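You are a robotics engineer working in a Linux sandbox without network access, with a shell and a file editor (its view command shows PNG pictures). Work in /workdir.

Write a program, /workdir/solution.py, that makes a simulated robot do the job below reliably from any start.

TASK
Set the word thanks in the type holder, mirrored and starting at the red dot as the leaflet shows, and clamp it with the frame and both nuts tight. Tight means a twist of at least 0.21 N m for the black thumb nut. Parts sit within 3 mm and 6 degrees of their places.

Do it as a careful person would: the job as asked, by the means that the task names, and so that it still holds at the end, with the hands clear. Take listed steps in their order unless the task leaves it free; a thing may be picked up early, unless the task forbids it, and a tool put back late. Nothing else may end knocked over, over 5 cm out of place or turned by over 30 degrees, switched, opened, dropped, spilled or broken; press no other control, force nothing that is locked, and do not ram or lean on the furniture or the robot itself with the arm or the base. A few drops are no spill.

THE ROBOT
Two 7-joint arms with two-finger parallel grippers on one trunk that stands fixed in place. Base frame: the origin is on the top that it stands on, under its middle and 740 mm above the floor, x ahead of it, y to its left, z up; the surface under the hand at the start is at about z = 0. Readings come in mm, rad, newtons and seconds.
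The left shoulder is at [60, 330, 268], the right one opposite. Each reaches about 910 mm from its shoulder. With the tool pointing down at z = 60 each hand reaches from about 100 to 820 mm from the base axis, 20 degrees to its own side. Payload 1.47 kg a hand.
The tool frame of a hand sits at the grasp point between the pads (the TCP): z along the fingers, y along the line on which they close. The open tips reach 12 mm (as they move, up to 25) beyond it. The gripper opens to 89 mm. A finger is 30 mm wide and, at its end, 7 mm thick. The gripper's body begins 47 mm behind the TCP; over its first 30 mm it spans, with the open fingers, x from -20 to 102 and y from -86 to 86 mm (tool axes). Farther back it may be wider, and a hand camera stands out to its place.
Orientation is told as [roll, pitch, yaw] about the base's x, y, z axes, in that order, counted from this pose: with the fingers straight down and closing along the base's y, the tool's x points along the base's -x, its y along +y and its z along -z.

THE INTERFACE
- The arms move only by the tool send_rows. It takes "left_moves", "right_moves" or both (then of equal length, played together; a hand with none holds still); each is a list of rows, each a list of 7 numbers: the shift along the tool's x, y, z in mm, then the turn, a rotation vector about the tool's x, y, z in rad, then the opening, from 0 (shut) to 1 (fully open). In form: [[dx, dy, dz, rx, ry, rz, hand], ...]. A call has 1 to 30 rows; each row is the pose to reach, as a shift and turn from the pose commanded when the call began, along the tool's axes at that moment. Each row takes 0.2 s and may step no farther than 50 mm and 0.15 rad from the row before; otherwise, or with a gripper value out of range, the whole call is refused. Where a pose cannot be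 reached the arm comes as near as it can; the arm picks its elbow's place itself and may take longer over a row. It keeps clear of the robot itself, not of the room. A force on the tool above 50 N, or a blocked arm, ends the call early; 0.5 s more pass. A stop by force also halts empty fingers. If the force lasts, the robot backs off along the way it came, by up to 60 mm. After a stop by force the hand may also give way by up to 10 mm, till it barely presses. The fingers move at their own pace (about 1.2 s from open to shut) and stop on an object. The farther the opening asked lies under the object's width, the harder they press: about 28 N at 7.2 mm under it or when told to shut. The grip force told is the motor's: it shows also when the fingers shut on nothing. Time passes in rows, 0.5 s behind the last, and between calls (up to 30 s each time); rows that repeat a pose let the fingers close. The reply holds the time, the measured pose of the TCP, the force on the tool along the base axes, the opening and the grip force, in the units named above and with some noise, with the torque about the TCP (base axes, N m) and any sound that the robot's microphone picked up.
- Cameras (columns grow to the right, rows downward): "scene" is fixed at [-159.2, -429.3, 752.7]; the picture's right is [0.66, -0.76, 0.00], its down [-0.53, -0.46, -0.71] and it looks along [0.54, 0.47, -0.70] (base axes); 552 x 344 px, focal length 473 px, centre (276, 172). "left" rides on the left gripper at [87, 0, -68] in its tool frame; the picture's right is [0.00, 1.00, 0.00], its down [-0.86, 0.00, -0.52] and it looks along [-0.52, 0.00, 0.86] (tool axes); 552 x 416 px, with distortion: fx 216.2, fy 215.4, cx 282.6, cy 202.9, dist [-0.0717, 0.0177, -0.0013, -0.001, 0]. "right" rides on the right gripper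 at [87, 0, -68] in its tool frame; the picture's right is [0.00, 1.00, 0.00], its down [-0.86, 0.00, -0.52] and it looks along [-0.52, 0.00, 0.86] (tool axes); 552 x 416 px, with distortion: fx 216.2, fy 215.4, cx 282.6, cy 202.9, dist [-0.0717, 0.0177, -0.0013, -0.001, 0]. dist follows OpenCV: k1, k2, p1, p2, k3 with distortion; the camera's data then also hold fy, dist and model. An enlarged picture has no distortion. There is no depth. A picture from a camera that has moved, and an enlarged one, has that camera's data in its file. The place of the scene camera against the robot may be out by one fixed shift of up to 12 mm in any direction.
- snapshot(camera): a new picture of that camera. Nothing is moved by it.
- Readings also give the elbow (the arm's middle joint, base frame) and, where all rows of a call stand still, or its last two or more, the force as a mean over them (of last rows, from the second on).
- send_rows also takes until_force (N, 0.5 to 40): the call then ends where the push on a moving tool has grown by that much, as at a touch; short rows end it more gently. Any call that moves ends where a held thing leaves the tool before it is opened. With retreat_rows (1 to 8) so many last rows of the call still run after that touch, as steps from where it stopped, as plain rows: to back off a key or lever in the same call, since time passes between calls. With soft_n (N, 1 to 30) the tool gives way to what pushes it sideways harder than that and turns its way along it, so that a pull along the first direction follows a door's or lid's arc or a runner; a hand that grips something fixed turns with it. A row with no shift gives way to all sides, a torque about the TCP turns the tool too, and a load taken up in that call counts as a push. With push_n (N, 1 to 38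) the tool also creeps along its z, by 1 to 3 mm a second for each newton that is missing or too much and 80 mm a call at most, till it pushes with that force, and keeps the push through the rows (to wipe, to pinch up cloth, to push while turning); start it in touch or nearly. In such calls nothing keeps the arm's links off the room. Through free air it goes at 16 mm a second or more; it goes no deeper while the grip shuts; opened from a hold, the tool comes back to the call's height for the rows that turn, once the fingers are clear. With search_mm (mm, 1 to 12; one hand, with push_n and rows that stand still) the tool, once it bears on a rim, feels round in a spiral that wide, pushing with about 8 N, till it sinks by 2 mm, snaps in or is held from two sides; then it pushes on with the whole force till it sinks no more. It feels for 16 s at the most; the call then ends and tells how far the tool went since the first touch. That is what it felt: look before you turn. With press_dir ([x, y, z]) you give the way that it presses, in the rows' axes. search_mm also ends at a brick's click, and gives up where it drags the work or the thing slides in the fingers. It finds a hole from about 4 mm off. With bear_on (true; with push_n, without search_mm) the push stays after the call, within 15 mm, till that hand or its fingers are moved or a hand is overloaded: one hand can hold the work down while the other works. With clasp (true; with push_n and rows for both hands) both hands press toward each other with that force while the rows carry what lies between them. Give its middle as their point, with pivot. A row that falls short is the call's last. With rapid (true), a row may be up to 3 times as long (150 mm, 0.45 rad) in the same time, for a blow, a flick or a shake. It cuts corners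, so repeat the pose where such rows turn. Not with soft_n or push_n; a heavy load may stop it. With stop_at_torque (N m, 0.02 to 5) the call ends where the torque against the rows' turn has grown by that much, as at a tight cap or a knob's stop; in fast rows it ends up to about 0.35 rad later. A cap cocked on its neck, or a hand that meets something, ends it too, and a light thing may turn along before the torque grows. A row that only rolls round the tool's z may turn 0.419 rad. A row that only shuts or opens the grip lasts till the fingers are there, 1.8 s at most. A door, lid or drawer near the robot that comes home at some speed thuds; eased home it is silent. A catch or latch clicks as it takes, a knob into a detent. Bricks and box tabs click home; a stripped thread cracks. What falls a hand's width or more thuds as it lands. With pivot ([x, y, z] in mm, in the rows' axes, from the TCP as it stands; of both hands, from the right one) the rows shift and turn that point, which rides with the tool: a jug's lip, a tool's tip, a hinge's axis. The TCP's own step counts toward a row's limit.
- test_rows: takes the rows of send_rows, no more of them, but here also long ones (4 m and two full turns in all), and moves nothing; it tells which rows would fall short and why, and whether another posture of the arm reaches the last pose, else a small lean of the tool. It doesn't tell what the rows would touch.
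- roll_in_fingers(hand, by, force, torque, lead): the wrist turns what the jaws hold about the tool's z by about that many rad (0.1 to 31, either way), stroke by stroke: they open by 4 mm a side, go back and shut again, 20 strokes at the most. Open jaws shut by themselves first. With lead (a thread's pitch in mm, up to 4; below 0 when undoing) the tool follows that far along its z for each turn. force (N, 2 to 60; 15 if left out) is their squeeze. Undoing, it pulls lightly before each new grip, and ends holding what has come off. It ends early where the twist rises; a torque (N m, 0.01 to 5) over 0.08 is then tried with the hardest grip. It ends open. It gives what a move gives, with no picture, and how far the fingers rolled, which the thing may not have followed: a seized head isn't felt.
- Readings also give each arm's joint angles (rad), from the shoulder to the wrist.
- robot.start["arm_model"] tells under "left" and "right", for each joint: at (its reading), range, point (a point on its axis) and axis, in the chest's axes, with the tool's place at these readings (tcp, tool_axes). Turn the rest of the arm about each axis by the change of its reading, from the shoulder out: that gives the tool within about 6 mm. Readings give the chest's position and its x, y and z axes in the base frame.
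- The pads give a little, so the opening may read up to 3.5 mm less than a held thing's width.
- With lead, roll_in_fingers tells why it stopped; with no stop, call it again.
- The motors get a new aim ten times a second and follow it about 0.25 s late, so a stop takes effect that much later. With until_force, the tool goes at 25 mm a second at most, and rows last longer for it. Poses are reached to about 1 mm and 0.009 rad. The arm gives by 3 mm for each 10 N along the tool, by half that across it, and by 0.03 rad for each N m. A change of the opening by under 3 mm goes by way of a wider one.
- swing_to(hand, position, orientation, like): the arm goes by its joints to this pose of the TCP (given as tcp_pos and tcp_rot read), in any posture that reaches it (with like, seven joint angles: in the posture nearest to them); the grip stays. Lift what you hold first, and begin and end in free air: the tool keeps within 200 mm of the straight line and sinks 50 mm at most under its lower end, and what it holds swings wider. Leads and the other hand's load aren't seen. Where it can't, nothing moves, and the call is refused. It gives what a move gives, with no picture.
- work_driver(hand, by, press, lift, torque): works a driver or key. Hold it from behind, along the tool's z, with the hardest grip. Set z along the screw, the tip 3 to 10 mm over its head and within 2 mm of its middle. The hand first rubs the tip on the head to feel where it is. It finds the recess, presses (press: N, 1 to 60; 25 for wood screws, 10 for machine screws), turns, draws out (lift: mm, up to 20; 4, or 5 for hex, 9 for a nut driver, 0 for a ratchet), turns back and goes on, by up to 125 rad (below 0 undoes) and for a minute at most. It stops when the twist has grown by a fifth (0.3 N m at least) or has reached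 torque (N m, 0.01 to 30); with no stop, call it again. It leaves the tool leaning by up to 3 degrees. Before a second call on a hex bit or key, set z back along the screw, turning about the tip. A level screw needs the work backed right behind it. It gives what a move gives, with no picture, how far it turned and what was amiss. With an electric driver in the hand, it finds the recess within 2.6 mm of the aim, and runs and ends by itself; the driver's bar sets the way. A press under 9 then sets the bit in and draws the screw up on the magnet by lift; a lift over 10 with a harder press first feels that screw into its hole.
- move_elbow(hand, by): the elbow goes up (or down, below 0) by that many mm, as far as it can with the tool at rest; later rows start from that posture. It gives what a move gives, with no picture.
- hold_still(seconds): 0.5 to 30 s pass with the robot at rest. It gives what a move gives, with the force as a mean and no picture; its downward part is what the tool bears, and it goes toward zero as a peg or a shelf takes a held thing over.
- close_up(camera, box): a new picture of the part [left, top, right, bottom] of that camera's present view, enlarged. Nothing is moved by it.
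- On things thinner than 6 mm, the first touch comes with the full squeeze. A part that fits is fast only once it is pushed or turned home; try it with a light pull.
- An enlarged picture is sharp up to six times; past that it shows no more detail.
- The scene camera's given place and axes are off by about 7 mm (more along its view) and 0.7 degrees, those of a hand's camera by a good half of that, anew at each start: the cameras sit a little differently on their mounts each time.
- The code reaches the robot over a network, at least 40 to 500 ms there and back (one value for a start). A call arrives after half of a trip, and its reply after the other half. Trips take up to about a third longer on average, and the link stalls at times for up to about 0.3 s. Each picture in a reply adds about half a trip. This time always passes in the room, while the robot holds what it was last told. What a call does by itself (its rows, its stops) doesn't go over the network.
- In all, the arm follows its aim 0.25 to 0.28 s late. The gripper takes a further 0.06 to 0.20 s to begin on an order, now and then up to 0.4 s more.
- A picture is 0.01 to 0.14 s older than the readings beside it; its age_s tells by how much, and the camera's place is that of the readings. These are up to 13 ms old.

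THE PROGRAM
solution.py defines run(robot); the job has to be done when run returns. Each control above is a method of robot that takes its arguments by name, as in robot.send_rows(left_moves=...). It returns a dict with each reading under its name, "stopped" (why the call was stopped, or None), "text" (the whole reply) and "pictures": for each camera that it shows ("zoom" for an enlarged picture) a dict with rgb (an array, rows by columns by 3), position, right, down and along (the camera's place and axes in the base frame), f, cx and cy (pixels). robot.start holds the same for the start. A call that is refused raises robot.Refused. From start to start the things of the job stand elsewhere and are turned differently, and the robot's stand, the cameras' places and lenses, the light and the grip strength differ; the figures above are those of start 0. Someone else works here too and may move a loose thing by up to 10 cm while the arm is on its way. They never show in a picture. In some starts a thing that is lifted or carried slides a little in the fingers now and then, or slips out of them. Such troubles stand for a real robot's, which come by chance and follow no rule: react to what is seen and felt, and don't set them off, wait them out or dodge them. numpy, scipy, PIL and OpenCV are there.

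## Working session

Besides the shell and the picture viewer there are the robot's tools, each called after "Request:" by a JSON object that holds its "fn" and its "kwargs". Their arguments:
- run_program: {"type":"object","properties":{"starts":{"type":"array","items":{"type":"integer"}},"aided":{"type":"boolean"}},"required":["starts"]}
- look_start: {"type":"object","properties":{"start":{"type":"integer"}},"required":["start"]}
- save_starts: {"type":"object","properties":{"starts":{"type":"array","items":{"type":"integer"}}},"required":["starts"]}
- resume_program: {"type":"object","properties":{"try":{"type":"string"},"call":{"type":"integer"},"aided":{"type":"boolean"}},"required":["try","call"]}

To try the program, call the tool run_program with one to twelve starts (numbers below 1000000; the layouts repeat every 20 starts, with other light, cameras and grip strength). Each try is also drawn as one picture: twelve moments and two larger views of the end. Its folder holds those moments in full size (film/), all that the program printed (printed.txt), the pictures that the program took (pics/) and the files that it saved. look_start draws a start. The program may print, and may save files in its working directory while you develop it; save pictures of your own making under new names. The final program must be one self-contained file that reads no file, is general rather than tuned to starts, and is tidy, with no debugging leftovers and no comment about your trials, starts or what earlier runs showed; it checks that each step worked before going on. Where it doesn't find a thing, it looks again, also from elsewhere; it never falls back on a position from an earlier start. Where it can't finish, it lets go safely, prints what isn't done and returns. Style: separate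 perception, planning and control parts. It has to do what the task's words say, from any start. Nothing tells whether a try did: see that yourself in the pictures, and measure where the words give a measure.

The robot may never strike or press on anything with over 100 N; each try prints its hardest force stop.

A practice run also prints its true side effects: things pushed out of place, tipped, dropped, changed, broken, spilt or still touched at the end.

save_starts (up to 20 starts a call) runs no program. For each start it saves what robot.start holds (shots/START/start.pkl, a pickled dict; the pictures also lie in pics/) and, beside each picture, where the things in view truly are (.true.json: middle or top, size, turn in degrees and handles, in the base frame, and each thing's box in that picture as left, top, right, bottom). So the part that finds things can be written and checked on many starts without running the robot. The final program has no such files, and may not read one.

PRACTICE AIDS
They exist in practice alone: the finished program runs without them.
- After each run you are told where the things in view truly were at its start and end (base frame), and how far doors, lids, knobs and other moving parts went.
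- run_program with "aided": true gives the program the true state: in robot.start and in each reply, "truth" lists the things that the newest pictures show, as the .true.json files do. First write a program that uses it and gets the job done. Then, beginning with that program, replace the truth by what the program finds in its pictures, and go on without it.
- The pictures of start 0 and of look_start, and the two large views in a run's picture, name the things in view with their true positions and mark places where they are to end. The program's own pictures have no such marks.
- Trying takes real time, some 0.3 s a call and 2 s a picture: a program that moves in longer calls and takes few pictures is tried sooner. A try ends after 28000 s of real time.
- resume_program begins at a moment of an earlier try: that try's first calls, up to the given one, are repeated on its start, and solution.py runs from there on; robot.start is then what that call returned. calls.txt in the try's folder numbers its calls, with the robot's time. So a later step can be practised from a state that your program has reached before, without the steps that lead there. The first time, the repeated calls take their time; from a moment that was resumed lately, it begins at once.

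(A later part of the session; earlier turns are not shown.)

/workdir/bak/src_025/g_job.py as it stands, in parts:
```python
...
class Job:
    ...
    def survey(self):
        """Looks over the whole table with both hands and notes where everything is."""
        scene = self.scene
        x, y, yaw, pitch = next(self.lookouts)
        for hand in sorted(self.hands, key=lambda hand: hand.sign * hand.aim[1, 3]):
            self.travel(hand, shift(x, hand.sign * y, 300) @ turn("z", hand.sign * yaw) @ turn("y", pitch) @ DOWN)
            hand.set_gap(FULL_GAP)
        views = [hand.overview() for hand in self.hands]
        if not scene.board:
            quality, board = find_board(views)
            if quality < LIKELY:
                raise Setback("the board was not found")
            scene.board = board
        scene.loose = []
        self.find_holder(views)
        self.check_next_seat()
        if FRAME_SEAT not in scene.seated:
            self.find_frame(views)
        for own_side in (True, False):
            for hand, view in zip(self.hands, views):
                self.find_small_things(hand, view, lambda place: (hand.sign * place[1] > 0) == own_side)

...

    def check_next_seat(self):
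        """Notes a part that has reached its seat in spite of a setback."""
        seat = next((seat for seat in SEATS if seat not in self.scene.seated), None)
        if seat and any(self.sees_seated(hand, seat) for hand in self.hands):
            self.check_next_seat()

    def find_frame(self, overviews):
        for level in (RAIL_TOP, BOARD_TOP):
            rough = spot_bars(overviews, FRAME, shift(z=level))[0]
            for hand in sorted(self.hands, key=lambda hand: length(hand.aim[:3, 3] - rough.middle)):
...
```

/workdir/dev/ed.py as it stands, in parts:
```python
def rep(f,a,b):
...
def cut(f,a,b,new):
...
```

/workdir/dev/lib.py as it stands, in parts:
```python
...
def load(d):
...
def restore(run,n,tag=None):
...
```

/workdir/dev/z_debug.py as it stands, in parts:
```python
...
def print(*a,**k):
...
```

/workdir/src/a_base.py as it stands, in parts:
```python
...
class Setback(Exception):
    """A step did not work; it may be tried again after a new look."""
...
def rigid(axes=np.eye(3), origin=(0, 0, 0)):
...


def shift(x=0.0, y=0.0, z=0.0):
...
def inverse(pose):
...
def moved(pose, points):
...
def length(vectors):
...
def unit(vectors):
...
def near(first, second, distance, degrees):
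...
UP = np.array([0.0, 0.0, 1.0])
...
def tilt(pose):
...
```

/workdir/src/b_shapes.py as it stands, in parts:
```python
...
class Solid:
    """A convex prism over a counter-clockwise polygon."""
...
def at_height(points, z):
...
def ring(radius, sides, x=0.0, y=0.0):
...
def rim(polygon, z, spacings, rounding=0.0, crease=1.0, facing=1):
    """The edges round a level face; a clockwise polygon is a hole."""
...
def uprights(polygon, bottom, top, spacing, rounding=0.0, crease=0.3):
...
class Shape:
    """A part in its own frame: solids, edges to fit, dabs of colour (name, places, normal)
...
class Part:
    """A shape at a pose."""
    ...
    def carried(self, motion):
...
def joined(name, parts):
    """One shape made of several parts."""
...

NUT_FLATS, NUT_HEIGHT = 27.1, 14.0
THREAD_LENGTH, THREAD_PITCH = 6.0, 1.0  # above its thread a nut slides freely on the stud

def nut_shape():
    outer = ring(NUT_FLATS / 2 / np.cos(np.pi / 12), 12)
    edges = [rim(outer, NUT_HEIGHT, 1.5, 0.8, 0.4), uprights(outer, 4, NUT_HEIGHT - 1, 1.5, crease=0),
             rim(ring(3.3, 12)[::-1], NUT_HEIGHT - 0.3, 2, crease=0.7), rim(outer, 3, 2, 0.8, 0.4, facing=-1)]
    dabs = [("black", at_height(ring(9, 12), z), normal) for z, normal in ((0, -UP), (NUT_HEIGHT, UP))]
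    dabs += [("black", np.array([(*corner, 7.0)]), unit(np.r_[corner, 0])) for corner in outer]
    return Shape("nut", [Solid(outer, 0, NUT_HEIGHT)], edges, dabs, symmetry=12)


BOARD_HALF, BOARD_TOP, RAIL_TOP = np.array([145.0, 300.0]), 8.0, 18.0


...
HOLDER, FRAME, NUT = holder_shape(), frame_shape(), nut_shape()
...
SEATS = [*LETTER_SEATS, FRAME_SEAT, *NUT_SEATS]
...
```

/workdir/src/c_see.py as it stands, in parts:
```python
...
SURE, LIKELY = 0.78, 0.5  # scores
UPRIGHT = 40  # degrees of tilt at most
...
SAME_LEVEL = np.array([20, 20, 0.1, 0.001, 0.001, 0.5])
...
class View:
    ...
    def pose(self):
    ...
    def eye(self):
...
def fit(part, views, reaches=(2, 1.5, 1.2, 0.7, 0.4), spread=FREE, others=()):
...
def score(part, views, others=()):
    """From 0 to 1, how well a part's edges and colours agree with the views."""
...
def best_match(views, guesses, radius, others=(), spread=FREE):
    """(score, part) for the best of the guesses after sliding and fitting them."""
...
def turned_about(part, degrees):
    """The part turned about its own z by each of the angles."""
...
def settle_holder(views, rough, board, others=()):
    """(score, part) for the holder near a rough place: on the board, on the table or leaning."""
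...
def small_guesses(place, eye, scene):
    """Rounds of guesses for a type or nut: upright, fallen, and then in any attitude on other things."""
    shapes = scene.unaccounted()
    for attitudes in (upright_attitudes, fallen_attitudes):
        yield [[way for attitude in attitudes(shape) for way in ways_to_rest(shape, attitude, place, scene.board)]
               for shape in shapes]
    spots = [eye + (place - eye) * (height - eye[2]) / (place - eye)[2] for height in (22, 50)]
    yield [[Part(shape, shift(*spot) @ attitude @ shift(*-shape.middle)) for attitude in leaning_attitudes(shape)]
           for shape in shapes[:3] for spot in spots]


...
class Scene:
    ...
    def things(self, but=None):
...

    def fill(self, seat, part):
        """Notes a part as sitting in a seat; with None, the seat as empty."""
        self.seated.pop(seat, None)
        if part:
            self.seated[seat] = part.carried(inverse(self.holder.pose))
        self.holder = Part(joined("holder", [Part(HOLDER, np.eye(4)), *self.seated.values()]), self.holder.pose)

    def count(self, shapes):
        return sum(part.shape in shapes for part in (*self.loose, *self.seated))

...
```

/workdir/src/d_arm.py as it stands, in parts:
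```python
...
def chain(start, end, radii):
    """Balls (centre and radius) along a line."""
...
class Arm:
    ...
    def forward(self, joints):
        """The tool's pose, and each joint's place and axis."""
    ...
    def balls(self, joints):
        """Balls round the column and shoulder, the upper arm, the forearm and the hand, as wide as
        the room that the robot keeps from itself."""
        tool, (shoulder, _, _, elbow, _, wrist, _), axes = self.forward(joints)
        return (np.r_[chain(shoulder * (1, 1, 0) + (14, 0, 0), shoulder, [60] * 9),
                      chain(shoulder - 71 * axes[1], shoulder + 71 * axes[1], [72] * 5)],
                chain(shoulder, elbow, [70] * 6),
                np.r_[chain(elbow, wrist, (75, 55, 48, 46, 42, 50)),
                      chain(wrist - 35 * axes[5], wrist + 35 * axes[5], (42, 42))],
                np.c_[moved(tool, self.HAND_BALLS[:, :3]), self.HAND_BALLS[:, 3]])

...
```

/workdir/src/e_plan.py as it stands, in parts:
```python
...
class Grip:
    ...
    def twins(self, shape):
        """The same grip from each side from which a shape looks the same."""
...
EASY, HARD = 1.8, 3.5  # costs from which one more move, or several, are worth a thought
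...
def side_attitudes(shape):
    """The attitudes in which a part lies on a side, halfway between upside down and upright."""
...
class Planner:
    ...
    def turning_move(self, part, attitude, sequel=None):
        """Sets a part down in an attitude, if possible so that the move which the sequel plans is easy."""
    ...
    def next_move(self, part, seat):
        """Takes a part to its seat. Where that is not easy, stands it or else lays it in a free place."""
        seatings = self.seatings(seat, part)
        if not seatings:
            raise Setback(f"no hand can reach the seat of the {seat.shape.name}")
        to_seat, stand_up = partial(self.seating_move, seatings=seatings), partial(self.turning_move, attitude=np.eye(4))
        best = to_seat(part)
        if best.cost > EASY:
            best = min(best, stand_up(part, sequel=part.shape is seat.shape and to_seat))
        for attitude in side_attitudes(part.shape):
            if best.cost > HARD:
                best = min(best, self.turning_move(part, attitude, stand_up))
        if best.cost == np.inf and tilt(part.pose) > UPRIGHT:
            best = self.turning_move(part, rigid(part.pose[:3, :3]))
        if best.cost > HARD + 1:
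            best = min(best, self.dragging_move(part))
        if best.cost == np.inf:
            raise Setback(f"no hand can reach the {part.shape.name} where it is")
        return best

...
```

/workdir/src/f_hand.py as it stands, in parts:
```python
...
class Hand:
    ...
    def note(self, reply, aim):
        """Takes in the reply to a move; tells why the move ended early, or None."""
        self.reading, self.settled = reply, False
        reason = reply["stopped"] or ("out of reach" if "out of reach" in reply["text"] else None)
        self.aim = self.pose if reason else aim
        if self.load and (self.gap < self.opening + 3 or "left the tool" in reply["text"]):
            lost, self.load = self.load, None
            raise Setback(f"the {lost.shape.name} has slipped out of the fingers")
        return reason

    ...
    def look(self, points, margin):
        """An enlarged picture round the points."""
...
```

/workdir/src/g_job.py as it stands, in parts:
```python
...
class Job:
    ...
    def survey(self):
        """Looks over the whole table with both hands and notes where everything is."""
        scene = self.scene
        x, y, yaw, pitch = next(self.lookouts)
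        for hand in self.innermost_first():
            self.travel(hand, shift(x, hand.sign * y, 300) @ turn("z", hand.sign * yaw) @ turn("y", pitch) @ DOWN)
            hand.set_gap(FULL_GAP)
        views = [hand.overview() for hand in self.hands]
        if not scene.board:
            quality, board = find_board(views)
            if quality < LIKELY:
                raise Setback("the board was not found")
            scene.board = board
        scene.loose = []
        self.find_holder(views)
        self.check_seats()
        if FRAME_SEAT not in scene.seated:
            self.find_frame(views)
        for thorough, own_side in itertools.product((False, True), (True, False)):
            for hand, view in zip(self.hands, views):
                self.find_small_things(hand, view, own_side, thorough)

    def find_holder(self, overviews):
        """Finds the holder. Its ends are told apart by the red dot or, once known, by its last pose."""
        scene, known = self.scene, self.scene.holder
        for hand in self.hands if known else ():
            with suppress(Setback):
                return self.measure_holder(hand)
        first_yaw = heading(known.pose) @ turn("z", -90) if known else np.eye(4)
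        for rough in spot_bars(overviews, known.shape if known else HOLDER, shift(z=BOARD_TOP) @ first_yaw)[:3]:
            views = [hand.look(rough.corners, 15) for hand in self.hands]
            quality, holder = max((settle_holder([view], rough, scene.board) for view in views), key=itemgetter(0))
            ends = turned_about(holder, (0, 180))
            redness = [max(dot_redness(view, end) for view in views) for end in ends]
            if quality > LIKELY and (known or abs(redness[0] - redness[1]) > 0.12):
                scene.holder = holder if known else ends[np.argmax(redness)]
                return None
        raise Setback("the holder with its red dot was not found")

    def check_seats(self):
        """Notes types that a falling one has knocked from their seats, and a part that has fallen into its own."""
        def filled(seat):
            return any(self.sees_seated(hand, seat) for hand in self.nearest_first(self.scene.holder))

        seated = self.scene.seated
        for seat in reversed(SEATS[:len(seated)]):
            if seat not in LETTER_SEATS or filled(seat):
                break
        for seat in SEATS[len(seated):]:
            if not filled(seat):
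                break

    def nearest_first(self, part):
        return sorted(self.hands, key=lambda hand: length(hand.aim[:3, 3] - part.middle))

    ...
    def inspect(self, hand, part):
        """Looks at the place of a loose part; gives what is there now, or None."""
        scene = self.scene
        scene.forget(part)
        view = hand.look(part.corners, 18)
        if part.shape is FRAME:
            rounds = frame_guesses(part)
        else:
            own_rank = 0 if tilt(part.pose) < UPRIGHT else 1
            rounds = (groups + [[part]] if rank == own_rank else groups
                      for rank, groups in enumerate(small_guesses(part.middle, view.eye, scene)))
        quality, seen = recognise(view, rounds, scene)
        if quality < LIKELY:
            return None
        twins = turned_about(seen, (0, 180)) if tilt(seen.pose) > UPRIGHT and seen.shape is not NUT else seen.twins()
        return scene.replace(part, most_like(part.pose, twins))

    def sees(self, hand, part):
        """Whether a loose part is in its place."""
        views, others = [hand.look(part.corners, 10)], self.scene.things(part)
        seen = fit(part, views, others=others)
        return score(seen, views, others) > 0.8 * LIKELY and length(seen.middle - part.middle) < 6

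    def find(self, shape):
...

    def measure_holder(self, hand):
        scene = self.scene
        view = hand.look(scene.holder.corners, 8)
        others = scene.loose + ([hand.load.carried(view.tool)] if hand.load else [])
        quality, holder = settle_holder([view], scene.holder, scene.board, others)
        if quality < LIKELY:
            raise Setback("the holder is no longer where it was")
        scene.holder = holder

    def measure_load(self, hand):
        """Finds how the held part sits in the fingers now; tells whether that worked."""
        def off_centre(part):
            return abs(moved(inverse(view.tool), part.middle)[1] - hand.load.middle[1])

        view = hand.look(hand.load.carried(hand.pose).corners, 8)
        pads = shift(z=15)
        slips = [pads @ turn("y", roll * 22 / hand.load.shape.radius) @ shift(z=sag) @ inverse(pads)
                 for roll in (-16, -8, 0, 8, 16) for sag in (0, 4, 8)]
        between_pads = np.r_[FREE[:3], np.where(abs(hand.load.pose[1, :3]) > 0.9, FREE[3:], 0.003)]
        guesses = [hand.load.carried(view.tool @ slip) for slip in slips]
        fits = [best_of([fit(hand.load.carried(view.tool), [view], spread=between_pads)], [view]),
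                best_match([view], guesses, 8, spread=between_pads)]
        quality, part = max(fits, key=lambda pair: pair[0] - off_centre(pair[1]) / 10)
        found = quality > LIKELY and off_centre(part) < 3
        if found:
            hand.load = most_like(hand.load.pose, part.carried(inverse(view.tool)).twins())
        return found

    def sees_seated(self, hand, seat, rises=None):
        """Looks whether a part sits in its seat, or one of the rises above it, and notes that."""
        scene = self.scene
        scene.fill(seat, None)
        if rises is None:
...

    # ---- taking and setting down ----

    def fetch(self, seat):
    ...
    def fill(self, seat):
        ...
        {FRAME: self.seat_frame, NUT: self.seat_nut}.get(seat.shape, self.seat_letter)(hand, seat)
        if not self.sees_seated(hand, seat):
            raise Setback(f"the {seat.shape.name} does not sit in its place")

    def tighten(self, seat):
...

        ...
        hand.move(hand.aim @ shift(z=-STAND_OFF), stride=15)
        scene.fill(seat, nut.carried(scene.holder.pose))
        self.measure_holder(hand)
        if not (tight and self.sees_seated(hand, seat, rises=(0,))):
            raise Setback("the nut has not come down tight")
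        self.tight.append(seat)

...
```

View /workdir/dev/m.png

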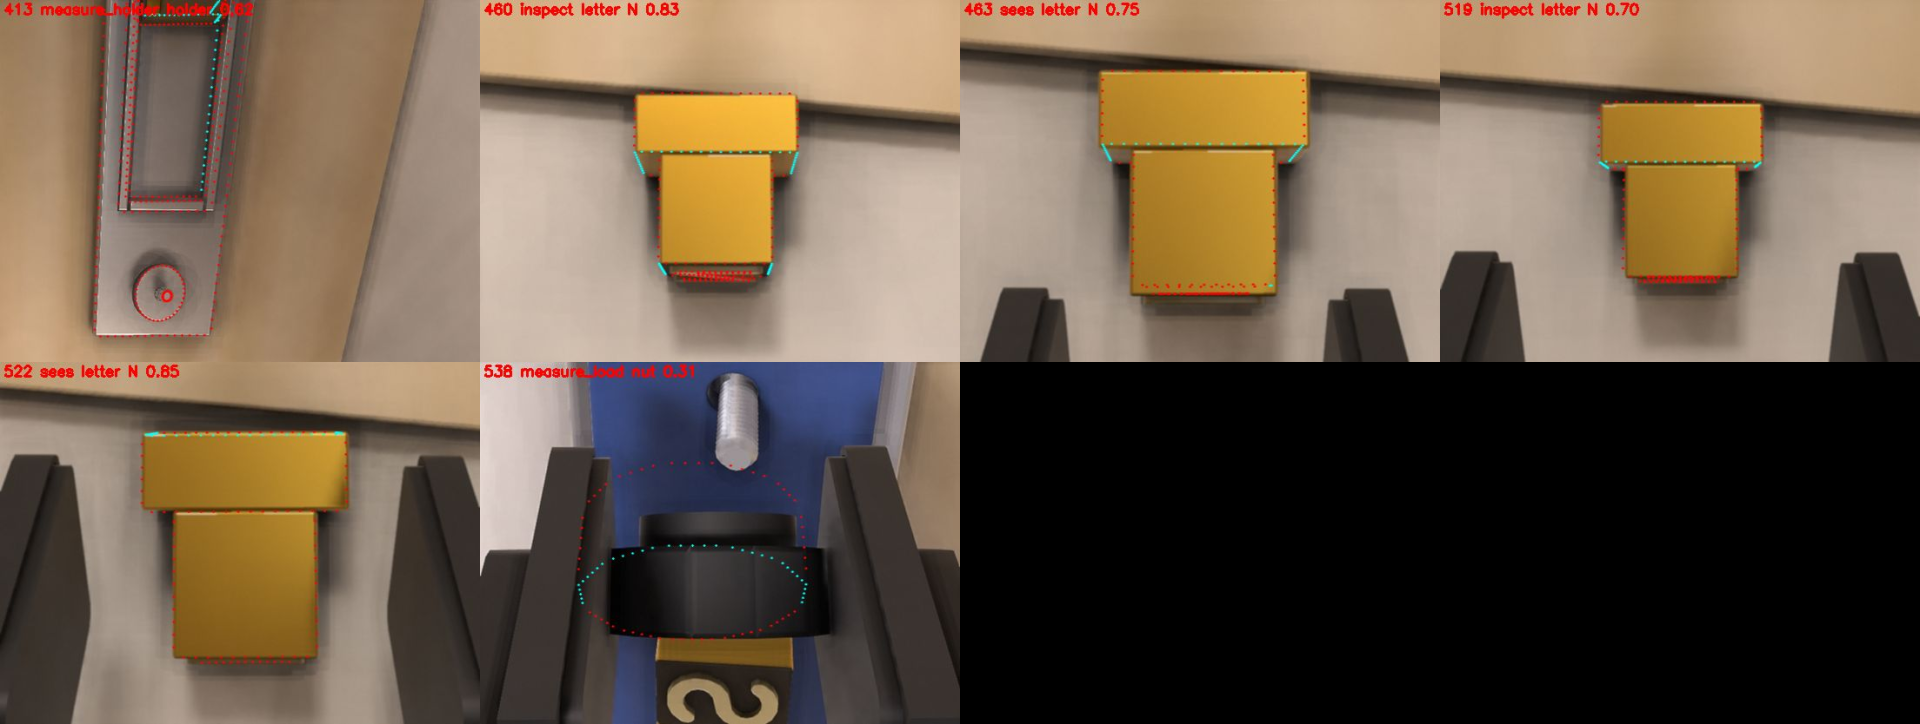

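```bash
cd /workdir; cat > /tmp/t.py <<'E'
exec(open('/workdir/dev/lib.py').read())
j,S=restore('031_start98',606,'see');print(j.hands[0].aim)
E
python3 /tmp/t.py
cat > /tmp/e.py <<'E'
exec(open('/workdir/dev/ed.py').read())
# nut collar
cut('b_shapes.py','def nut_shape():','BOARD_HALF, BOARD_TOP','''def nut_shape():
    outer, collar, bore = ring(NUT_FLATS / 2 / np.cos(np.pi / 12), 12), ring(10, 24), ring(3.3, 12)[::-1]
    edges = [rim(outer, NUT_HEIGHT, 1.5, 0.8, 0.4), uprights(outer, 4, NUT_HEIGHT - 1, 1.5, crease=0),
             rim(bore, NUT_HEIGHT - 0.3, 2, crease=0.7), rim(outer, COLLAR_HEIGHT, 2, 0.8, 0.4, facing=-1),
             rim(collar, 0, 2.5, crease=0.4, facing=-1)]
    dabs = [("black", at_height(ring(9, 12), z), normal) for z, normal in ((0, -UP), (NUT_HEIGHT, UP))]
    dabs += [("black", np.array([(*corner, 7.0)]), unit(np.r_[corner, 0])) for corner in outer]
    return Shape("nut", [Solid(outer, COLLAR_HEIGHT, NUT_HEIGHT), Solid(collar, 0, NUT_HEIGHT)], edges, dabs, symmetry=12)


''')
rep('b_shapes.py','NUT_FLATS, NUT_HEIGHT = 27.1, 14.0','NUT_FLATS, NUT_HEIGHT, COLLAR_HEIGHT = 27.1, 14.0, 3.0')
# wrist housing
rep('d_arm.py','tool, (shoulder, _, _, elbow, _, wrist, _), axes = self.forward(joints)\n','tool, (shoulder, _, _, elbow, _, wrist, _), axes = self.forward(joints)\n        knuckle = wrist + 1.45 * (moved(tool, (0, 0, -250)) - wrist)\n')
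rep('d_arm.py','''chain(elbow, wrist, (75, 55, 48, 46, 42, 50)),
''','''chain(elbow, wrist, (75, 55, 48, 46, 42, 50)), [(*knuckle, 46)],
''')
rep('f_hand.py','''        reason = reply["stopped"] or ("out of reach" if "out of reach" in reply["text"] else None)
''','''        short = "out of reach" in reply["text"] and not near(self.pose, aim, 2, 1)
        reason = reply["stopped"] or ("out of reach" if short else None)
''')
rep('c_see.py','for height in (22, 50)]','for height in (22, 46, 70)]')
cut('c_see.py','''    def fill(self, seat, part):''','    def count(','''    def assembly(self, but=None):
        """The holder with what has been set in its seats."""
        parts = [part for seat, part in self.seated.items() if seat is not but]
        return Part(joined("holder", [Part(HOLDER, np.eye(4)), *parts]), self.holder.pose)

    def fill(self, seat, part):
        self.seated[seat] = part.carried(inverse(self.holder.pose))
        self.holder = self.assembly()

''')
cut('g_job.py','''    def check_seats(self):''','    def nearest_first(','''    def check_next_seat(self):
        """Notes a part that has reached its seat in spite of a setback."""
        scene = self.scene
        for seat, hand in itertools.product(SEATS[len(scene.seated):][:1], self.hands):
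            if part := self.look_in_seat(hand, seat):
                return scene.fill(seat, part if seat.shape is NUT else seat.carried(scene.holder.pose))
        return None

''')
rep('g_job.py','self.check_seats()','self.check_next_seat()')
cut('g_job.py','''    def sees_seated(self, hand, seat, rises=None):''','    # ---- taking and','''    def look_in_seat(self, hand, seat, rises=None):
        """The part that sits in a seat, or one of the rises above it; or None."""
        holder = self.scene.assembly(but=seat)
        if rises is None:
            rises = np.linspace(0, THREAD_LENGTH, 3) if seat.shape is NUT else (0,)
        places = [seat.carried(holder.pose @ shift(z=rise)) for rise in rises]
        view = hand.look(places[0].corners, 12)
        turns = range(-15, 15, 5) if seat.shape is NUT else (0,)
        found = [best_match([view], turned_about(place, turns), 3, [holder], SAME_LEVEL) for place in places]
        miss, quality, part = min(((length(part.middle - place.middle), quality, part)
                                   for place, (quality, part) in zip(places, found)), key=itemgetter(0))
        if quality < LIKELY or miss > 2.8:
            return None
        return places[0] if seat.shape is FRAME else part

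    def confirm(self, hand, seat, rises=None):
        part = self.look_in_seat(hand, seat, rises)
        if not part:
            raise Setback(f"the {seat.shape.name} does not sit in its place")
        self.scene.fill(seat, part)

''')
rep('g_job.py','''        if not self.sees_seated(hand, seat):
            raise Setback(f"the {seat.shape.name} does not sit in its place")
''','''        self.confirm(hand, seat)
''')
rep('g_job.py','''        scene.fill(seat, nut.carried(scene.holder.pose))
        self.measure_holder(hand)
        if not (tight and self.sees_seated(hand, seat, rises=(0,))):
            raise Setback("the nut has not come down tight")
''','''        if not tight:
            raise Setback("the nut has not come down tight")
        scene.fill(seat, nut.carried(scene.holder.pose))
        self.measure_holder(hand)
        self.confirm(hand, seat, rises=(0,))
''')
rep('g_job.py','''        for hand in self.hands if known else ():
            with suppress(Setback):
                return self.measure_holder(hand)
''','''        if known:
            with suppress(Setback):
                return self.measure_holder(*self.hands)
''')
cut('g_job.py','''    def measure_holder(self, hand):''','''        if quality < LIKELY:
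            raise Setback("the holder is no''','''    def measure_holder(self, *hands):
        def measure(hand):
            view = hand.look(scene.holder.corners, 8)
            others = scene.loose + ([hand.load.carried(view.tool)] if hand.load else [])
            return settle_holder([view], scene.holder, scene.board, others)

        scene = self.scene
        quality, holder = max(map(measure, hands), key=itemgetter(0))
''')
rep('g_job.py','''        twins = turned_about(seen, (0, 180)) if tilt(seen.pose) > UPRIGHT and seen.shape is not NUT else seen.twins()
''','''        twins = [twin for twin in seen.twins() + turned_about(seen, (180,))
                 if score(twin, [view], scene.things()) > score(seen, [view], scene.things()) - 0.1]
''')
rep('g_job.py','''        seen = fit(part, views, others=others)
        return score(seen, views, others) > 0.8 * LIKELY and length(seen.middle - part.middle) < 6
''','''        return score(fit(part, views, others=others), views, others) > 0.8 * LIKELY
''')
rep('g_job.py','for roll in (-16, -8, 0, 8, 16) for','for roll in range(-32, 33, 8) for')
cut('e_plan.py','''        for attitude in side_attitudes(part.shape):
            if best''','''        if best.cost > HARD + 1:''','''        as_it_lies = [rigid(part.pose[:3, :3])] if tilt(part.pose) > UPRIGHT and part.shape is not FRAME else []
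        for attitude in side_attitudes(part.shape) + as_it_lies:
            if best.cost > HARD:
                best = min(best, self.turning_move(part, attitude, stand_up))
''')
E
python3 /tmp/e.py; grep -n "sees_seated" -r src dev/*.py
```

```text
[[ -0.87  -0.35  -0.35 129.71]
 [ -0.5    0.61   0.61 180.4 ]
 [  0.     0.71  -0.71  87.6 ]
 [  0.     0.     0.     1.  ]]
```

```bash
cd /workdir && ls && wc -l src/*.py
```

```text
bak
dev
pics
runs
shots
solution.py
src
start0
  111 src/a_base.py
  328 src/b_shapes.py
  504 src/c_see.py
  101 src/d_arm.py
  385 src/e_plan.py
  154 src/f_hand.py
  484 src/g_job.py
 2067 total
```

```bash
cd /workdir && cat src/a_base.py src/b_shapes.py
```

```text
"""Sets the word THANKS in a type holder and clamps it with the frame and two thumb nuts.

Perception fits edge models of the parts to enlarged pictures of the hand cameras.
Planning picks views, grips and paths that the arms reach and that touch nothing else.
Control moves the hands by sight and touch and checks each step before the next one.
Lengths are in mm, forces in N; poses are 4 x 4 matrices in the base frame.
"""
import copy
import heapq
import itertools
from collections import Counter
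from contextlib import suppress
from dataclasses import dataclass
from functools import cached_property, lru_cache, partial
from operator import itemgetter

import cv2
import numpy as np
from scipy.spatial import KDTree
from scipy.spatial.transform import Rotation


class Setback(Exception):
    """A step did not work; it may be tried again after a new look."""


class NoWay(Setback):
    """No free way leads to a pose; the hand has not set out."""


# ======================================================================================
# Rigid motions
# ======================================================================================

def rigid(axes=np.eye(3), origin=(0, 0, 0)):
    pose = np.eye(4)
    pose[:3, :3], pose[:3, 3] = axes, origin
    return pose


def shift(x=0.0, y=0.0, z=0.0):
    return rigid(origin=(x, y, z))


def spin(vector):
    """The rotation matrix of a rotation vector."""
    return cv2.Rodrigues(np.asarray(vector, float))[0]


def turn(axis, degrees):
    return rigid(spin(np.radians(degrees) * np.eye(3)["xyz".index(axis)]))


def yaws(step, span=360):
    return [turn("z", yaw) for yaw in np.arange(0, span, step)]


def inverse(pose):
    return rigid(pose[:3, :3].T, -pose[:3, :3].T @ pose[:3, 3])


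def moved(pose, points):
    return np.asarray(points, float) @ pose[:3, :3].T + pose[:3, 3]


def from_step(step):
    """The pose of six numbers: a shift and a rotation vector."""
    return rigid(spin(step[3:]), step[:3])


def to_step(pose):
    return np.r_[pose[:3, 3], Rotation.from_matrix(pose[:3, :3]).as_rotvec()]


def between(first, second, share):
    return first @ from_step(share * to_step(inverse(first) @ second))


def length(vectors):
    return np.linalg.norm(vectors, axis=-1)


def unit(vectors):
    return vectors / (length(vectors)[..., None] + 1e-12)


def angle(first, second):
    return np.degrees(np.arccos(np.clip(np.dot(first, second), -1, 1)))


def apart(first, second):
    """The distance (mm) and the angle (degrees) between two poses."""
    step = to_step(inverse(first) @ second)
    return length(step[:3]), np.degrees(length(step[3:]))


def near(first, second, distance, degrees):
    return bool(np.all(np.array(apart(first, second)) < (distance, degrees)))


UP = np.array([0.0, 0.0, 1.0])
DOWN = turn("y", 180)  # the tool's axes at orientation zero


def tilt(pose):
    return angle(pose[:3, 2], UP)


def heading(pose):
    """The turn about the vertical that a nearly level pose has."""
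    return turn("z", np.degrees(np.arctan2(pose[1, 0], pose[0, 0])))


# ======================================================================================
# The shapes of the parts and of the hand
# ======================================================================================

class Solid:
    """A convex prism over a counter-clockwise polygon."""

    def __init__(self, polygon, bottom, top):
        sides = unit(np.roll(polygon, -1, 0) - polygon)[:, ::-1] * (1, -1)
        self.normals = np.r_[at_height(sides, 0), [UP, -UP]]
        self.offsets = np.r_[(sides * polygon).sum(1), top, -bottom]
        self.corners = np.r_[at_height(polygon, bottom), at_height(polygon, top)]

    def placed(self, pose):
        solid = copy.copy(self)
        solid.normals, solid.corners = self.normals @ pose[:3, :3].T, moved(pose, self.corners)
        solid.offsets = self.offsets + solid.normals @ pose[:3, 3]
        return solid

    def distance(self, points):
        return (points @ self.normals.T - self.offsets).max(-1)

    def hides(self, points, eye, margin):
        """Which of the points cannot be seen from the eye."""
        rates = (eye - points) @ self.normals.T
        crossings = (self.offsets + margin - points @ self.normals.T) / np.where(rates == 0, 1e-9, rates)
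        enters = np.where(rates < 0, crossings, 0).max(1).clip(0)
        return enters < np.where(rates >= 0, crossings, 1).min(1).clip(max=1)

    def cloud(self):
        """Points on the solid's skin."""
        spacing = np.clip(np.ptp(self.corners, axis=0).max() / 8, 4, 12)
        spans = zip(self.corners.min(0), self.corners.max(0))
        points = grid(*(np.linspace(a, b, int((b - a) / spacing) + 2) for a, b in spans))
        return np.r_[self.corners, points[abs(self.distance(points) + 1) < 1.01]]


def grid(*axes):
    return np.stack(np.meshgrid(*axes, indexing="ij"), -1).reshape(-1, len(axes)).astype(float)


def at_height(points, z):
    return np.c_[points, np.full(len(points), float(z))]


def rectangle(half_x, half_y, x=0.0, y=0.0):
    return np.array([(-1, -1), (1, -1), (1, 1), (-1, 1)]) * (half_x, half_y) + (x, y)


def ring(radius, sides, x=0.0, y=0.0):
    angles = (np.arange(sides) + 0.5) * 2 * np.pi / sides
    return np.c_[x + radius * np.cos(angles), y + radius * np.sin(angles)]


def edge(start, end, spacing, outward=UP, rounding=0.0, crease=1.0):
    """Samples of an edge: place, direction, outward diagonal, radius of its rounding and
    its weight where it shows as a crease rather than as an outline."""
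    start, end = np.array(start, float), np.array(end, float)
    count = max(1, round(length(end - start) / spacing))
    places = start + (np.arange(count)[:, None] + 0.8) / (count + 0.6) * (end - start)
    return np.c_[places, np.tile(np.r_[unit(end - start), outward, rounding, crease], (count, 1))]


def rim(polygon, z, spacings, rounding=0.0, crease=1.0, facing=1):
    """The edges round a level face; a clockwise polygon is a hole."""
    corners = at_height(polygon, z)
    return np.vstack([edge(a, b, spacing, unit(np.cross(unit(b - a), UP) + facing * UP), rounding, crease)
                      for a, b, spacing in zip(corners, np.roll(corners, -1, 0), np.resize(spacings, len(corners)))])


def uprights(polygon, bottom, top, spacing, rounding=0.0, crease=0.3):
    outward = unit(unit(polygon - np.roll(polygon, 1, 0)) + unit(polygon - np.roll(polygon, -1, 0)))
    return np.vstack([edge((*corner, bottom), (*corner, top), spacing, (*out, 0), rounding, crease)
                      for corner, out in zip(polygon, outward)])


class Shape:
    """A part in its own frame: solids, edges to fit, dabs of colour (name, places, normal)
    and the number of turns about z in which it looks the same."""

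    def __init__(self, name, solids, edges=(), dabs=(), symmetry=1):
        self.name, self.solids, self.dabs, self.symmetry = name, solids, dabs, symmetry
        self.edges = np.vstack([np.zeros((0, 11)), *edges])
        corners = np.vstack([solid.corners for solid in solids] or [self.edges[:, :3]])
        self.corners = grid(*zip(corners.min(0), corners.max(0)))
        self.middle = self.corners.mean(0)
        self.radius = length(self.corners[0] - self.middle)

    @cached_property
    def cloud(self):
        return np.vstack([solid.cloud() for solid in self.solids])


@dataclass(eq=False)
class Part:
    """A shape at a pose."""

    shape: Shape
    pose: np.ndarray

    @property
    def middle(self):
        return moved(self.pose, self.shape.middle)

    @property
    def corners(self):
        return moved(self.pose, self.shape.corners)

    @property
    def cloud(self):
        return moved(self.pose, self.shape.cloud)

    @property
    def lowest(self):
        return self.cloud[:, 2].min()

    def distance(self, points):
        local = moved(inverse(self.pose), points)
        return np.min([solid.distance(local) for solid in self.shape.solids], 0)

    def hides(self, points, eye, margin):
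        back = inverse(self.pose)
        points, eye = moved(back, points), moved(back, eye)
        return np.any([solid.hides(points, eye, margin) for solid in self.shape.solids], 0)

    def carried(self, motion):
        return Part(self.shape, motion @ self.pose)

    def twins(self):
        """The same part in each of its equivalent poses."""
        return [Part(self.shape, self.pose @ yaw) for yaw in yaws(360 / self.shape.symmetry)]


def most_like(pose, parts):
    """The part that is turned the least from a pose."""
    return min(parts, key=lambda part: apart(part.pose, pose)[1])


def clearance(body, obstacles):
    """The least distance of a body from the table and the obstacles, up to 30 mm."""
    points = body.cloud
    least = min(30.0, points[:, 2].min())
    for obstacle in obstacles:
        close = points[length(points - obstacle.middle) < obstacle.shape.radius + 30]
        least = obstacle.distance(close).min(initial=least)
    return least


def joined(name, parts):
    """One shape made of several parts."""
    edges = []
    for part in parts:
        places, along, outward, rest = np.split(part.shape.edges, (3, 6, 9), 1)
        edges.append(np.c_[moved(part.pose, places), along @ part.pose[:3, :3].T, outward @ part.pose[:3, :3].T, rest])
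    return Shape(name, [solid.placed(part.pose) for part in parts for solid in part.shape.solids], edges)


# A type: x across the letter, y toward the letter's top, z from its foot to its face.
WORD = "THANKS"
TYPE_WIDTH = dict(T=18.0, H=24.0, A=22.5, N=21.0, K=19.5, S=16.5)
TYPE_DEPTH, TYPE_HEIGHT, LETTER_HEIGHT = 22.0, 34.0, 35.2
FOOT_DEPTH, FOOT_HEIGHT = 32.0, 12.0
STROKE_RADIUS = 1.39
S_BOW = [(-4.1, 5.9), (-2.3, 7.3), (0, 7.75), (2.4, 7.25), (4.1, 5.8), (4.7, 3.8), (3.95, 1.8), (2, 0.45)]
STROKES = dict(
    T=[[(-6.5, 7.7), (6.5, 7.7)], [(0, 7.7), (0, -7.7)]],
    H=[[(-8.5, -7.7), (-8.5, 7.7)], [(8.5, -7.7), (8.5, 7.7)], [(-8.5, 0), (8.5, 0)]],
    A=[[(-7.7, -7.7), (0, 7.7), (7.7, -7.7)], [(-5, -2.4), (5, -2.4)]],
    N=[[(-7, 7.7), (-7, -7.7), (7, 7.7), (7, -7.7)]],
    K=[[(6.25, 7.7), (6.25, -7.7)], [(6.25, -1.4), (-6.25, 7.7)], [(1.9, 1.8), (-6.25, -7.7)]],
    S=[S_BOW + [(-x, -y) for x, y in S_BOW[::-1]]])


def type_shape(letter):
    half = TYPE_WIDTH[letter] / 2
    body, foot = rectangle(half, TYPE_DEPTH / 2), rectangle(half, FOOT_DEPTH / 2)
    strokes = [at_height(np.array(pair), LETTER_HEIGHT)
               for line in STROKES[letter] for pair in zip(line, line[1:])]

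    def off_strokes(points):
        return np.min([length((points - a - np.outer(((points - a) @ (b - a) / length(b - a) ** 2)
                                                     .clip(0, 1), b - a))[:, :2]) for a, b in strokes], 0)

    outline = np.vstack([edge(a + side, b + side, 1.2) for a, b in strokes
                         for side in np.outer((-1, 1), np.cross(unit(b - a), UP)) * STROKE_RADIUS])
    face = grid(np.arange(1.2 - half, half - 1, 1.2), np.arange(-9.6, 10, 1.2), [LETTER_HEIGHT])
    dabs = [("cream", face[off_strokes(face) < 0.8], UP),
            ("black", face[off_strokes(face) > 2.4][::2] - (0, 0, 0.6), UP),
            ("brass", grid((-6, -2, 2, 6), np.arange(-14, 15, 4), [0]), -UP)]
    for side in (-1, 1):
        dabs += [("brass", grid([side * half], (-8, -3, 3, 8), np.arange(3, 32, 4)), (side, 0, 0)),
                 ("brass", grid((-6, -2, 2, 6), [side * TYPE_DEPTH / 2], (16, 21, 26, 31)), (0, side, 0))]
    edges = [outline[off_strokes(outline[:, :3]) > STROKE_RADIUS - 0.1],
             rim(body, TYPE_HEIGHT, 2, 0.5), uprights(body, FOOT_HEIGHT, TYPE_HEIGHT, 2, 0.5),
             rim(foot, FOOT_HEIGHT, 2, 0.5, 0.3), uprights(foot, 0, FOOT_HEIGHT, 2, 0.5),
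             rim(foot, 0, 2, 0.5, 0.3, facing=-1)]
    return Shape(f"letter {letter}", [Solid(body, 0, TYPE_HEIGHT), Solid(foot, 0, FOOT_HEIGHT)], edges, dabs,
                 symmetry=2 if letter in "HNS" else 1)


# The holder: x toward the end with the red dot, y toward the letters' tops, z from its underside.
PLATE_TOP, WALL_TOP, BOSS_TOP, STUD_TOP, STUD_X = 12.0, 20.0, 24.0, 43.0, 100.0
RED_DOT = np.array([52.3, -26.0, 12.3])
POCKET_LENGTH = 123.1


def holder_shape():
    edges = [rim(rectangle(119.5, 29.5), PLATE_TOP, 4), rim(rectangle(67.2, 21.2), WALL_TOP, 4),
             rim(rectangle(63.3, 18), WALL_TOP, 2.5), rim(rectangle(POCKET_LENGTH / 2, 16.25)[::-1], WALL_TOP - 1.75, 3, crease=0.3)]
    solids = [Solid(rectangle(120, 30), 0, PLATE_TOP)]
    for side in (-1, 1):
        x = side * STUD_X
        edges += [rim(ring(11.65, 36, x), BOSS_TOP, 3), rim(ring(2, 24, x), STUD_TOP, 3)]
        solids += [Solid(ring(12, 12, x), 0, BOSS_TOP), Solid(ring(3.2, 8, x), 0, STUD_TOP),
                   Solid(rectangle(67.5, 1.6, y=side * 19.9), 0, WALL_TOP),
                   Solid(rectangle(1.95, 21.5, x=side * 65.55), 0, WALL_TOP)]
    return Shape("holder", solids, edges, [("steel", grid(np.arange(-80, 81, 10), (-26, 26), [PLATE_TOP]), UP)])


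FRAME_WIDTH, FRAME_HEIGHT = 44.0, 5.0


def frame_shape():
    outer, window = rectangle(118, FRAME_WIDTH / 2), rectangle(62.8, 12)[::-1]
    edges, solids = [], []
    for polygon in (outer, window, ring(3.7, 60, -STUD_X)[::-1], ring(3.7, 60, STUD_X)[::-1]):
        edges += [rim(polygon, FRAME_HEIGHT, (4, 0.6), 0.4, 0.3), rim(polygon, 0, (4, 0.6), 0.4, 0.2, facing=-1)]
    for side in (-1, 1):
        solids += [Solid(rectangle(118, 5, y=side * 17), 0, FRAME_HEIGHT),
                   Solid(rectangle(27.6, 22, x=side * 90.4), 0, FRAME_HEIGHT)]
    ends = np.outer((-1, 1), (64.8, 94.3, 105.7, 116)).ravel()
    dabs = [("blue", grid(np.arange(-110, 111, 20), (-17, 17), [FRAME_HEIGHT]), UP),
            ("blue", grid(ends, (-1.5, -0.5, 0.5, 1.5), [FRAME_HEIGHT]), UP)]
    return Shape("frame", solids, edges, dabs, symmetry=2)


NUT_FLATS, NUT_HEIGHT, COLLAR_HEIGHT = 27.1, 14.0, 3.0
THREAD_LENGTH, THREAD_PITCH = 6.0, 1.0  # above its thread a nut slides freely on the stud


def nut_shape():
    outer, collar, bore = ring(NUT_FLATS / 2 / np.cos(np.pi / 12), 12), ring(10, 24), ring(3.3, 12)[::-1]
    edges = [rim(outer, NUT_HEIGHT, 1.5, 0.8, 0.4), uprights(outer, 4, NUT_HEIGHT - 1, 1.5, crease=0),
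             rim(bore, NUT_HEIGHT - 0.3, 2, crease=0.7), rim(outer, COLLAR_HEIGHT, 2, 0.8, 0.4, facing=-1),
             rim(collar, 0, 2.5, crease=0.4, facing=-1)]
    dabs = [("black", at_height(ring(9, 12), z), normal) for z, normal in ((0, -UP), (NUT_HEIGHT, UP))]
    dabs += [("black", np.array([(*corner, 7.0)]), unit(np.r_[corner, 0])) for corner in outer]
    return Shape("nut", [Solid(outer, COLLAR_HEIGHT, NUT_HEIGHT), Solid(collar, 0, NUT_HEIGHT)], edges, dabs, symmetry=12)


BOARD_HALF, BOARD_TOP, RAIL_TOP = np.array([145.0, 300.0]), 8.0, 18.0


def board_shape():
    outline = rectangle(*BOARD_HALF)
    return Shape("board", [Solid(outline, 0, BOARD_TOP)], [rim(outline, BOARD_TOP, 8)])


def surroundings_shape():
    """Round the board: the frame's rails, the leaflet, two walls and the wall shelves."""
    leaflet = Solid(rectangle(60, 310, x=60), -50, 290).placed(shift(x=158) @ turn("y", 18))
    solids = [leaflet, Solid(rectangle(50, 900, x=410), 0, 900), Solid(rectangle(900, 50, y=-670), 0, 900)]
    for side in (-1, 1):
        solids += [Solid(rectangle(37, 6, 85, side * 60), 0, RAIL_TOP),
                   Solid(rectangle(140, 200, 240, side * 525), 310, 520)]
    return Shape("surroundings", solids)


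TYPES = {letter: type_shape(letter) for letter in WORD}
HOLDER, FRAME, NUT = holder_shape(), frame_shape(), nut_shape()
BOARD, SURROUNDINGS = board_shape(), surroundings_shape()

# Where the parts belong, in the holder's frame.
ROW_LENGTH = sum(TYPE_WIDTH.values())
LETTER_SEATS = [Part(TYPES[letter], shift(ROW_LENGTH / 2 - end + TYPE_WIDTH[letter] / 2, 0, PLATE_TOP))
                for letter, end in zip(WORD, np.cumsum([TYPE_WIDTH[letter] for letter in WORD]))]
FRAME_SEAT = Part(FRAME, shift(z=BOSS_TOP))
NUT_SEATS = [Part(NUT, shift(side * STUD_X, 0, BOSS_TOP + FRAME_HEIGHT)) for side in (1, -1)]
SEATS = [*LETTER_SEATS, FRAME_SEAT, *NUT_SEATS]

FULL_GAP, FINGER_HALF = 89.0, 16.0
FINGER_GAPS = (0, 22, 44.7, 66.6, 88.8)


def tip_reach(gap):
    """How far the finger tips stand beyond the TCP."""
    return float(np.interp(gap, FINGER_GAPS, (24.02, 24.85, 23.19, 19.12, 11.86)))


def finger_outline(gap):
    """The edges of the fingers that the hand's own camera sees against the background."""
    pad, tip = gap / 2 + np.interp(gap, FINGER_GAPS, (-0.92, 0.24, 0.53, 0.71, 0.81)), tip_reach(gap)
    lines = [((14.93, 2.7, 1.27), (14.93, 6.3, 1.27), 0.4), ((14.93, 6.97, 2.3), (14.93, 6.97, 13), 1),
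             ((-11, 0, 0), (11, 0, 0), 1.5), ((-15.99, 0, 6), (-15.99, 0, 35), 1.5)]
    if gap < 30:
        lines += [((6.65, 10, 10.32), (6.65, 13, 10.32), 0.4), ((6.65, 14.09, 11.3), (6.65, 14.09, 25), 1.2)]
    return Shape("fingers", [], [edge(*[(x, side * (pad + out), tip - back) for x, out, back in ends], spacing)
                                 for *ends, spacing in lines for side in (-1, 1)])


@lru_cache(maxsize=None)
def gripper_shape(gap):
    """The fingers, their links and the gripper's body, in the tool's frame."""
    tip = tip_reach(gap)
    blocks = [(FINGER_HALF, 0, 7.5, 0, 44), (8, 7, 15, 10, 44), (15, 5, 23, 32, 58), (15, 1, 32, 52, 70),
              (15, -5, 42, 62, 100)]
    solids = [Solid(rectangle(half, (far - near) / 2, y=side * (gap + near + far) / 2), tip - top, tip - end)
              for half, near, far, end, top in blocks for side in (-1, 1)]
    solids += [Solid(rectangle(20, 45), -77, -47), Solid(ring(1, 8) * (45, 60), -160, -77)]
    return Shape("gripper", solids)


@lru_cache(maxsize=None)
def hand_shape(gap):
    """The gripper with its camera and the wrist."""
    solids = [Solid(rectangle(36, 23, x=78), -105, -72), Solid(rectangle(3, 23, x=103), -72, -55),
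              Solid(ring(48, 8), -310, -160)]
    return Shape("hand", gripper_shape(gap).solids + solids)


def stand_shape(shoulders):
    """The trunk and the arms' columns."""
    solids = [Solid(ring(58, 12), 0, 100), Solid(rectangle(45, 22, x=45), 95, 122), Solid(ring(25, 8), 0, 900)]
    for x, y, z in shoulders:
        solids += [Solid(ring(70, 16, x + 10, y), 0, 50), Solid(ring(56, 12, x, y), 0, z + 50)]
    return Shape("stand", solids)
```

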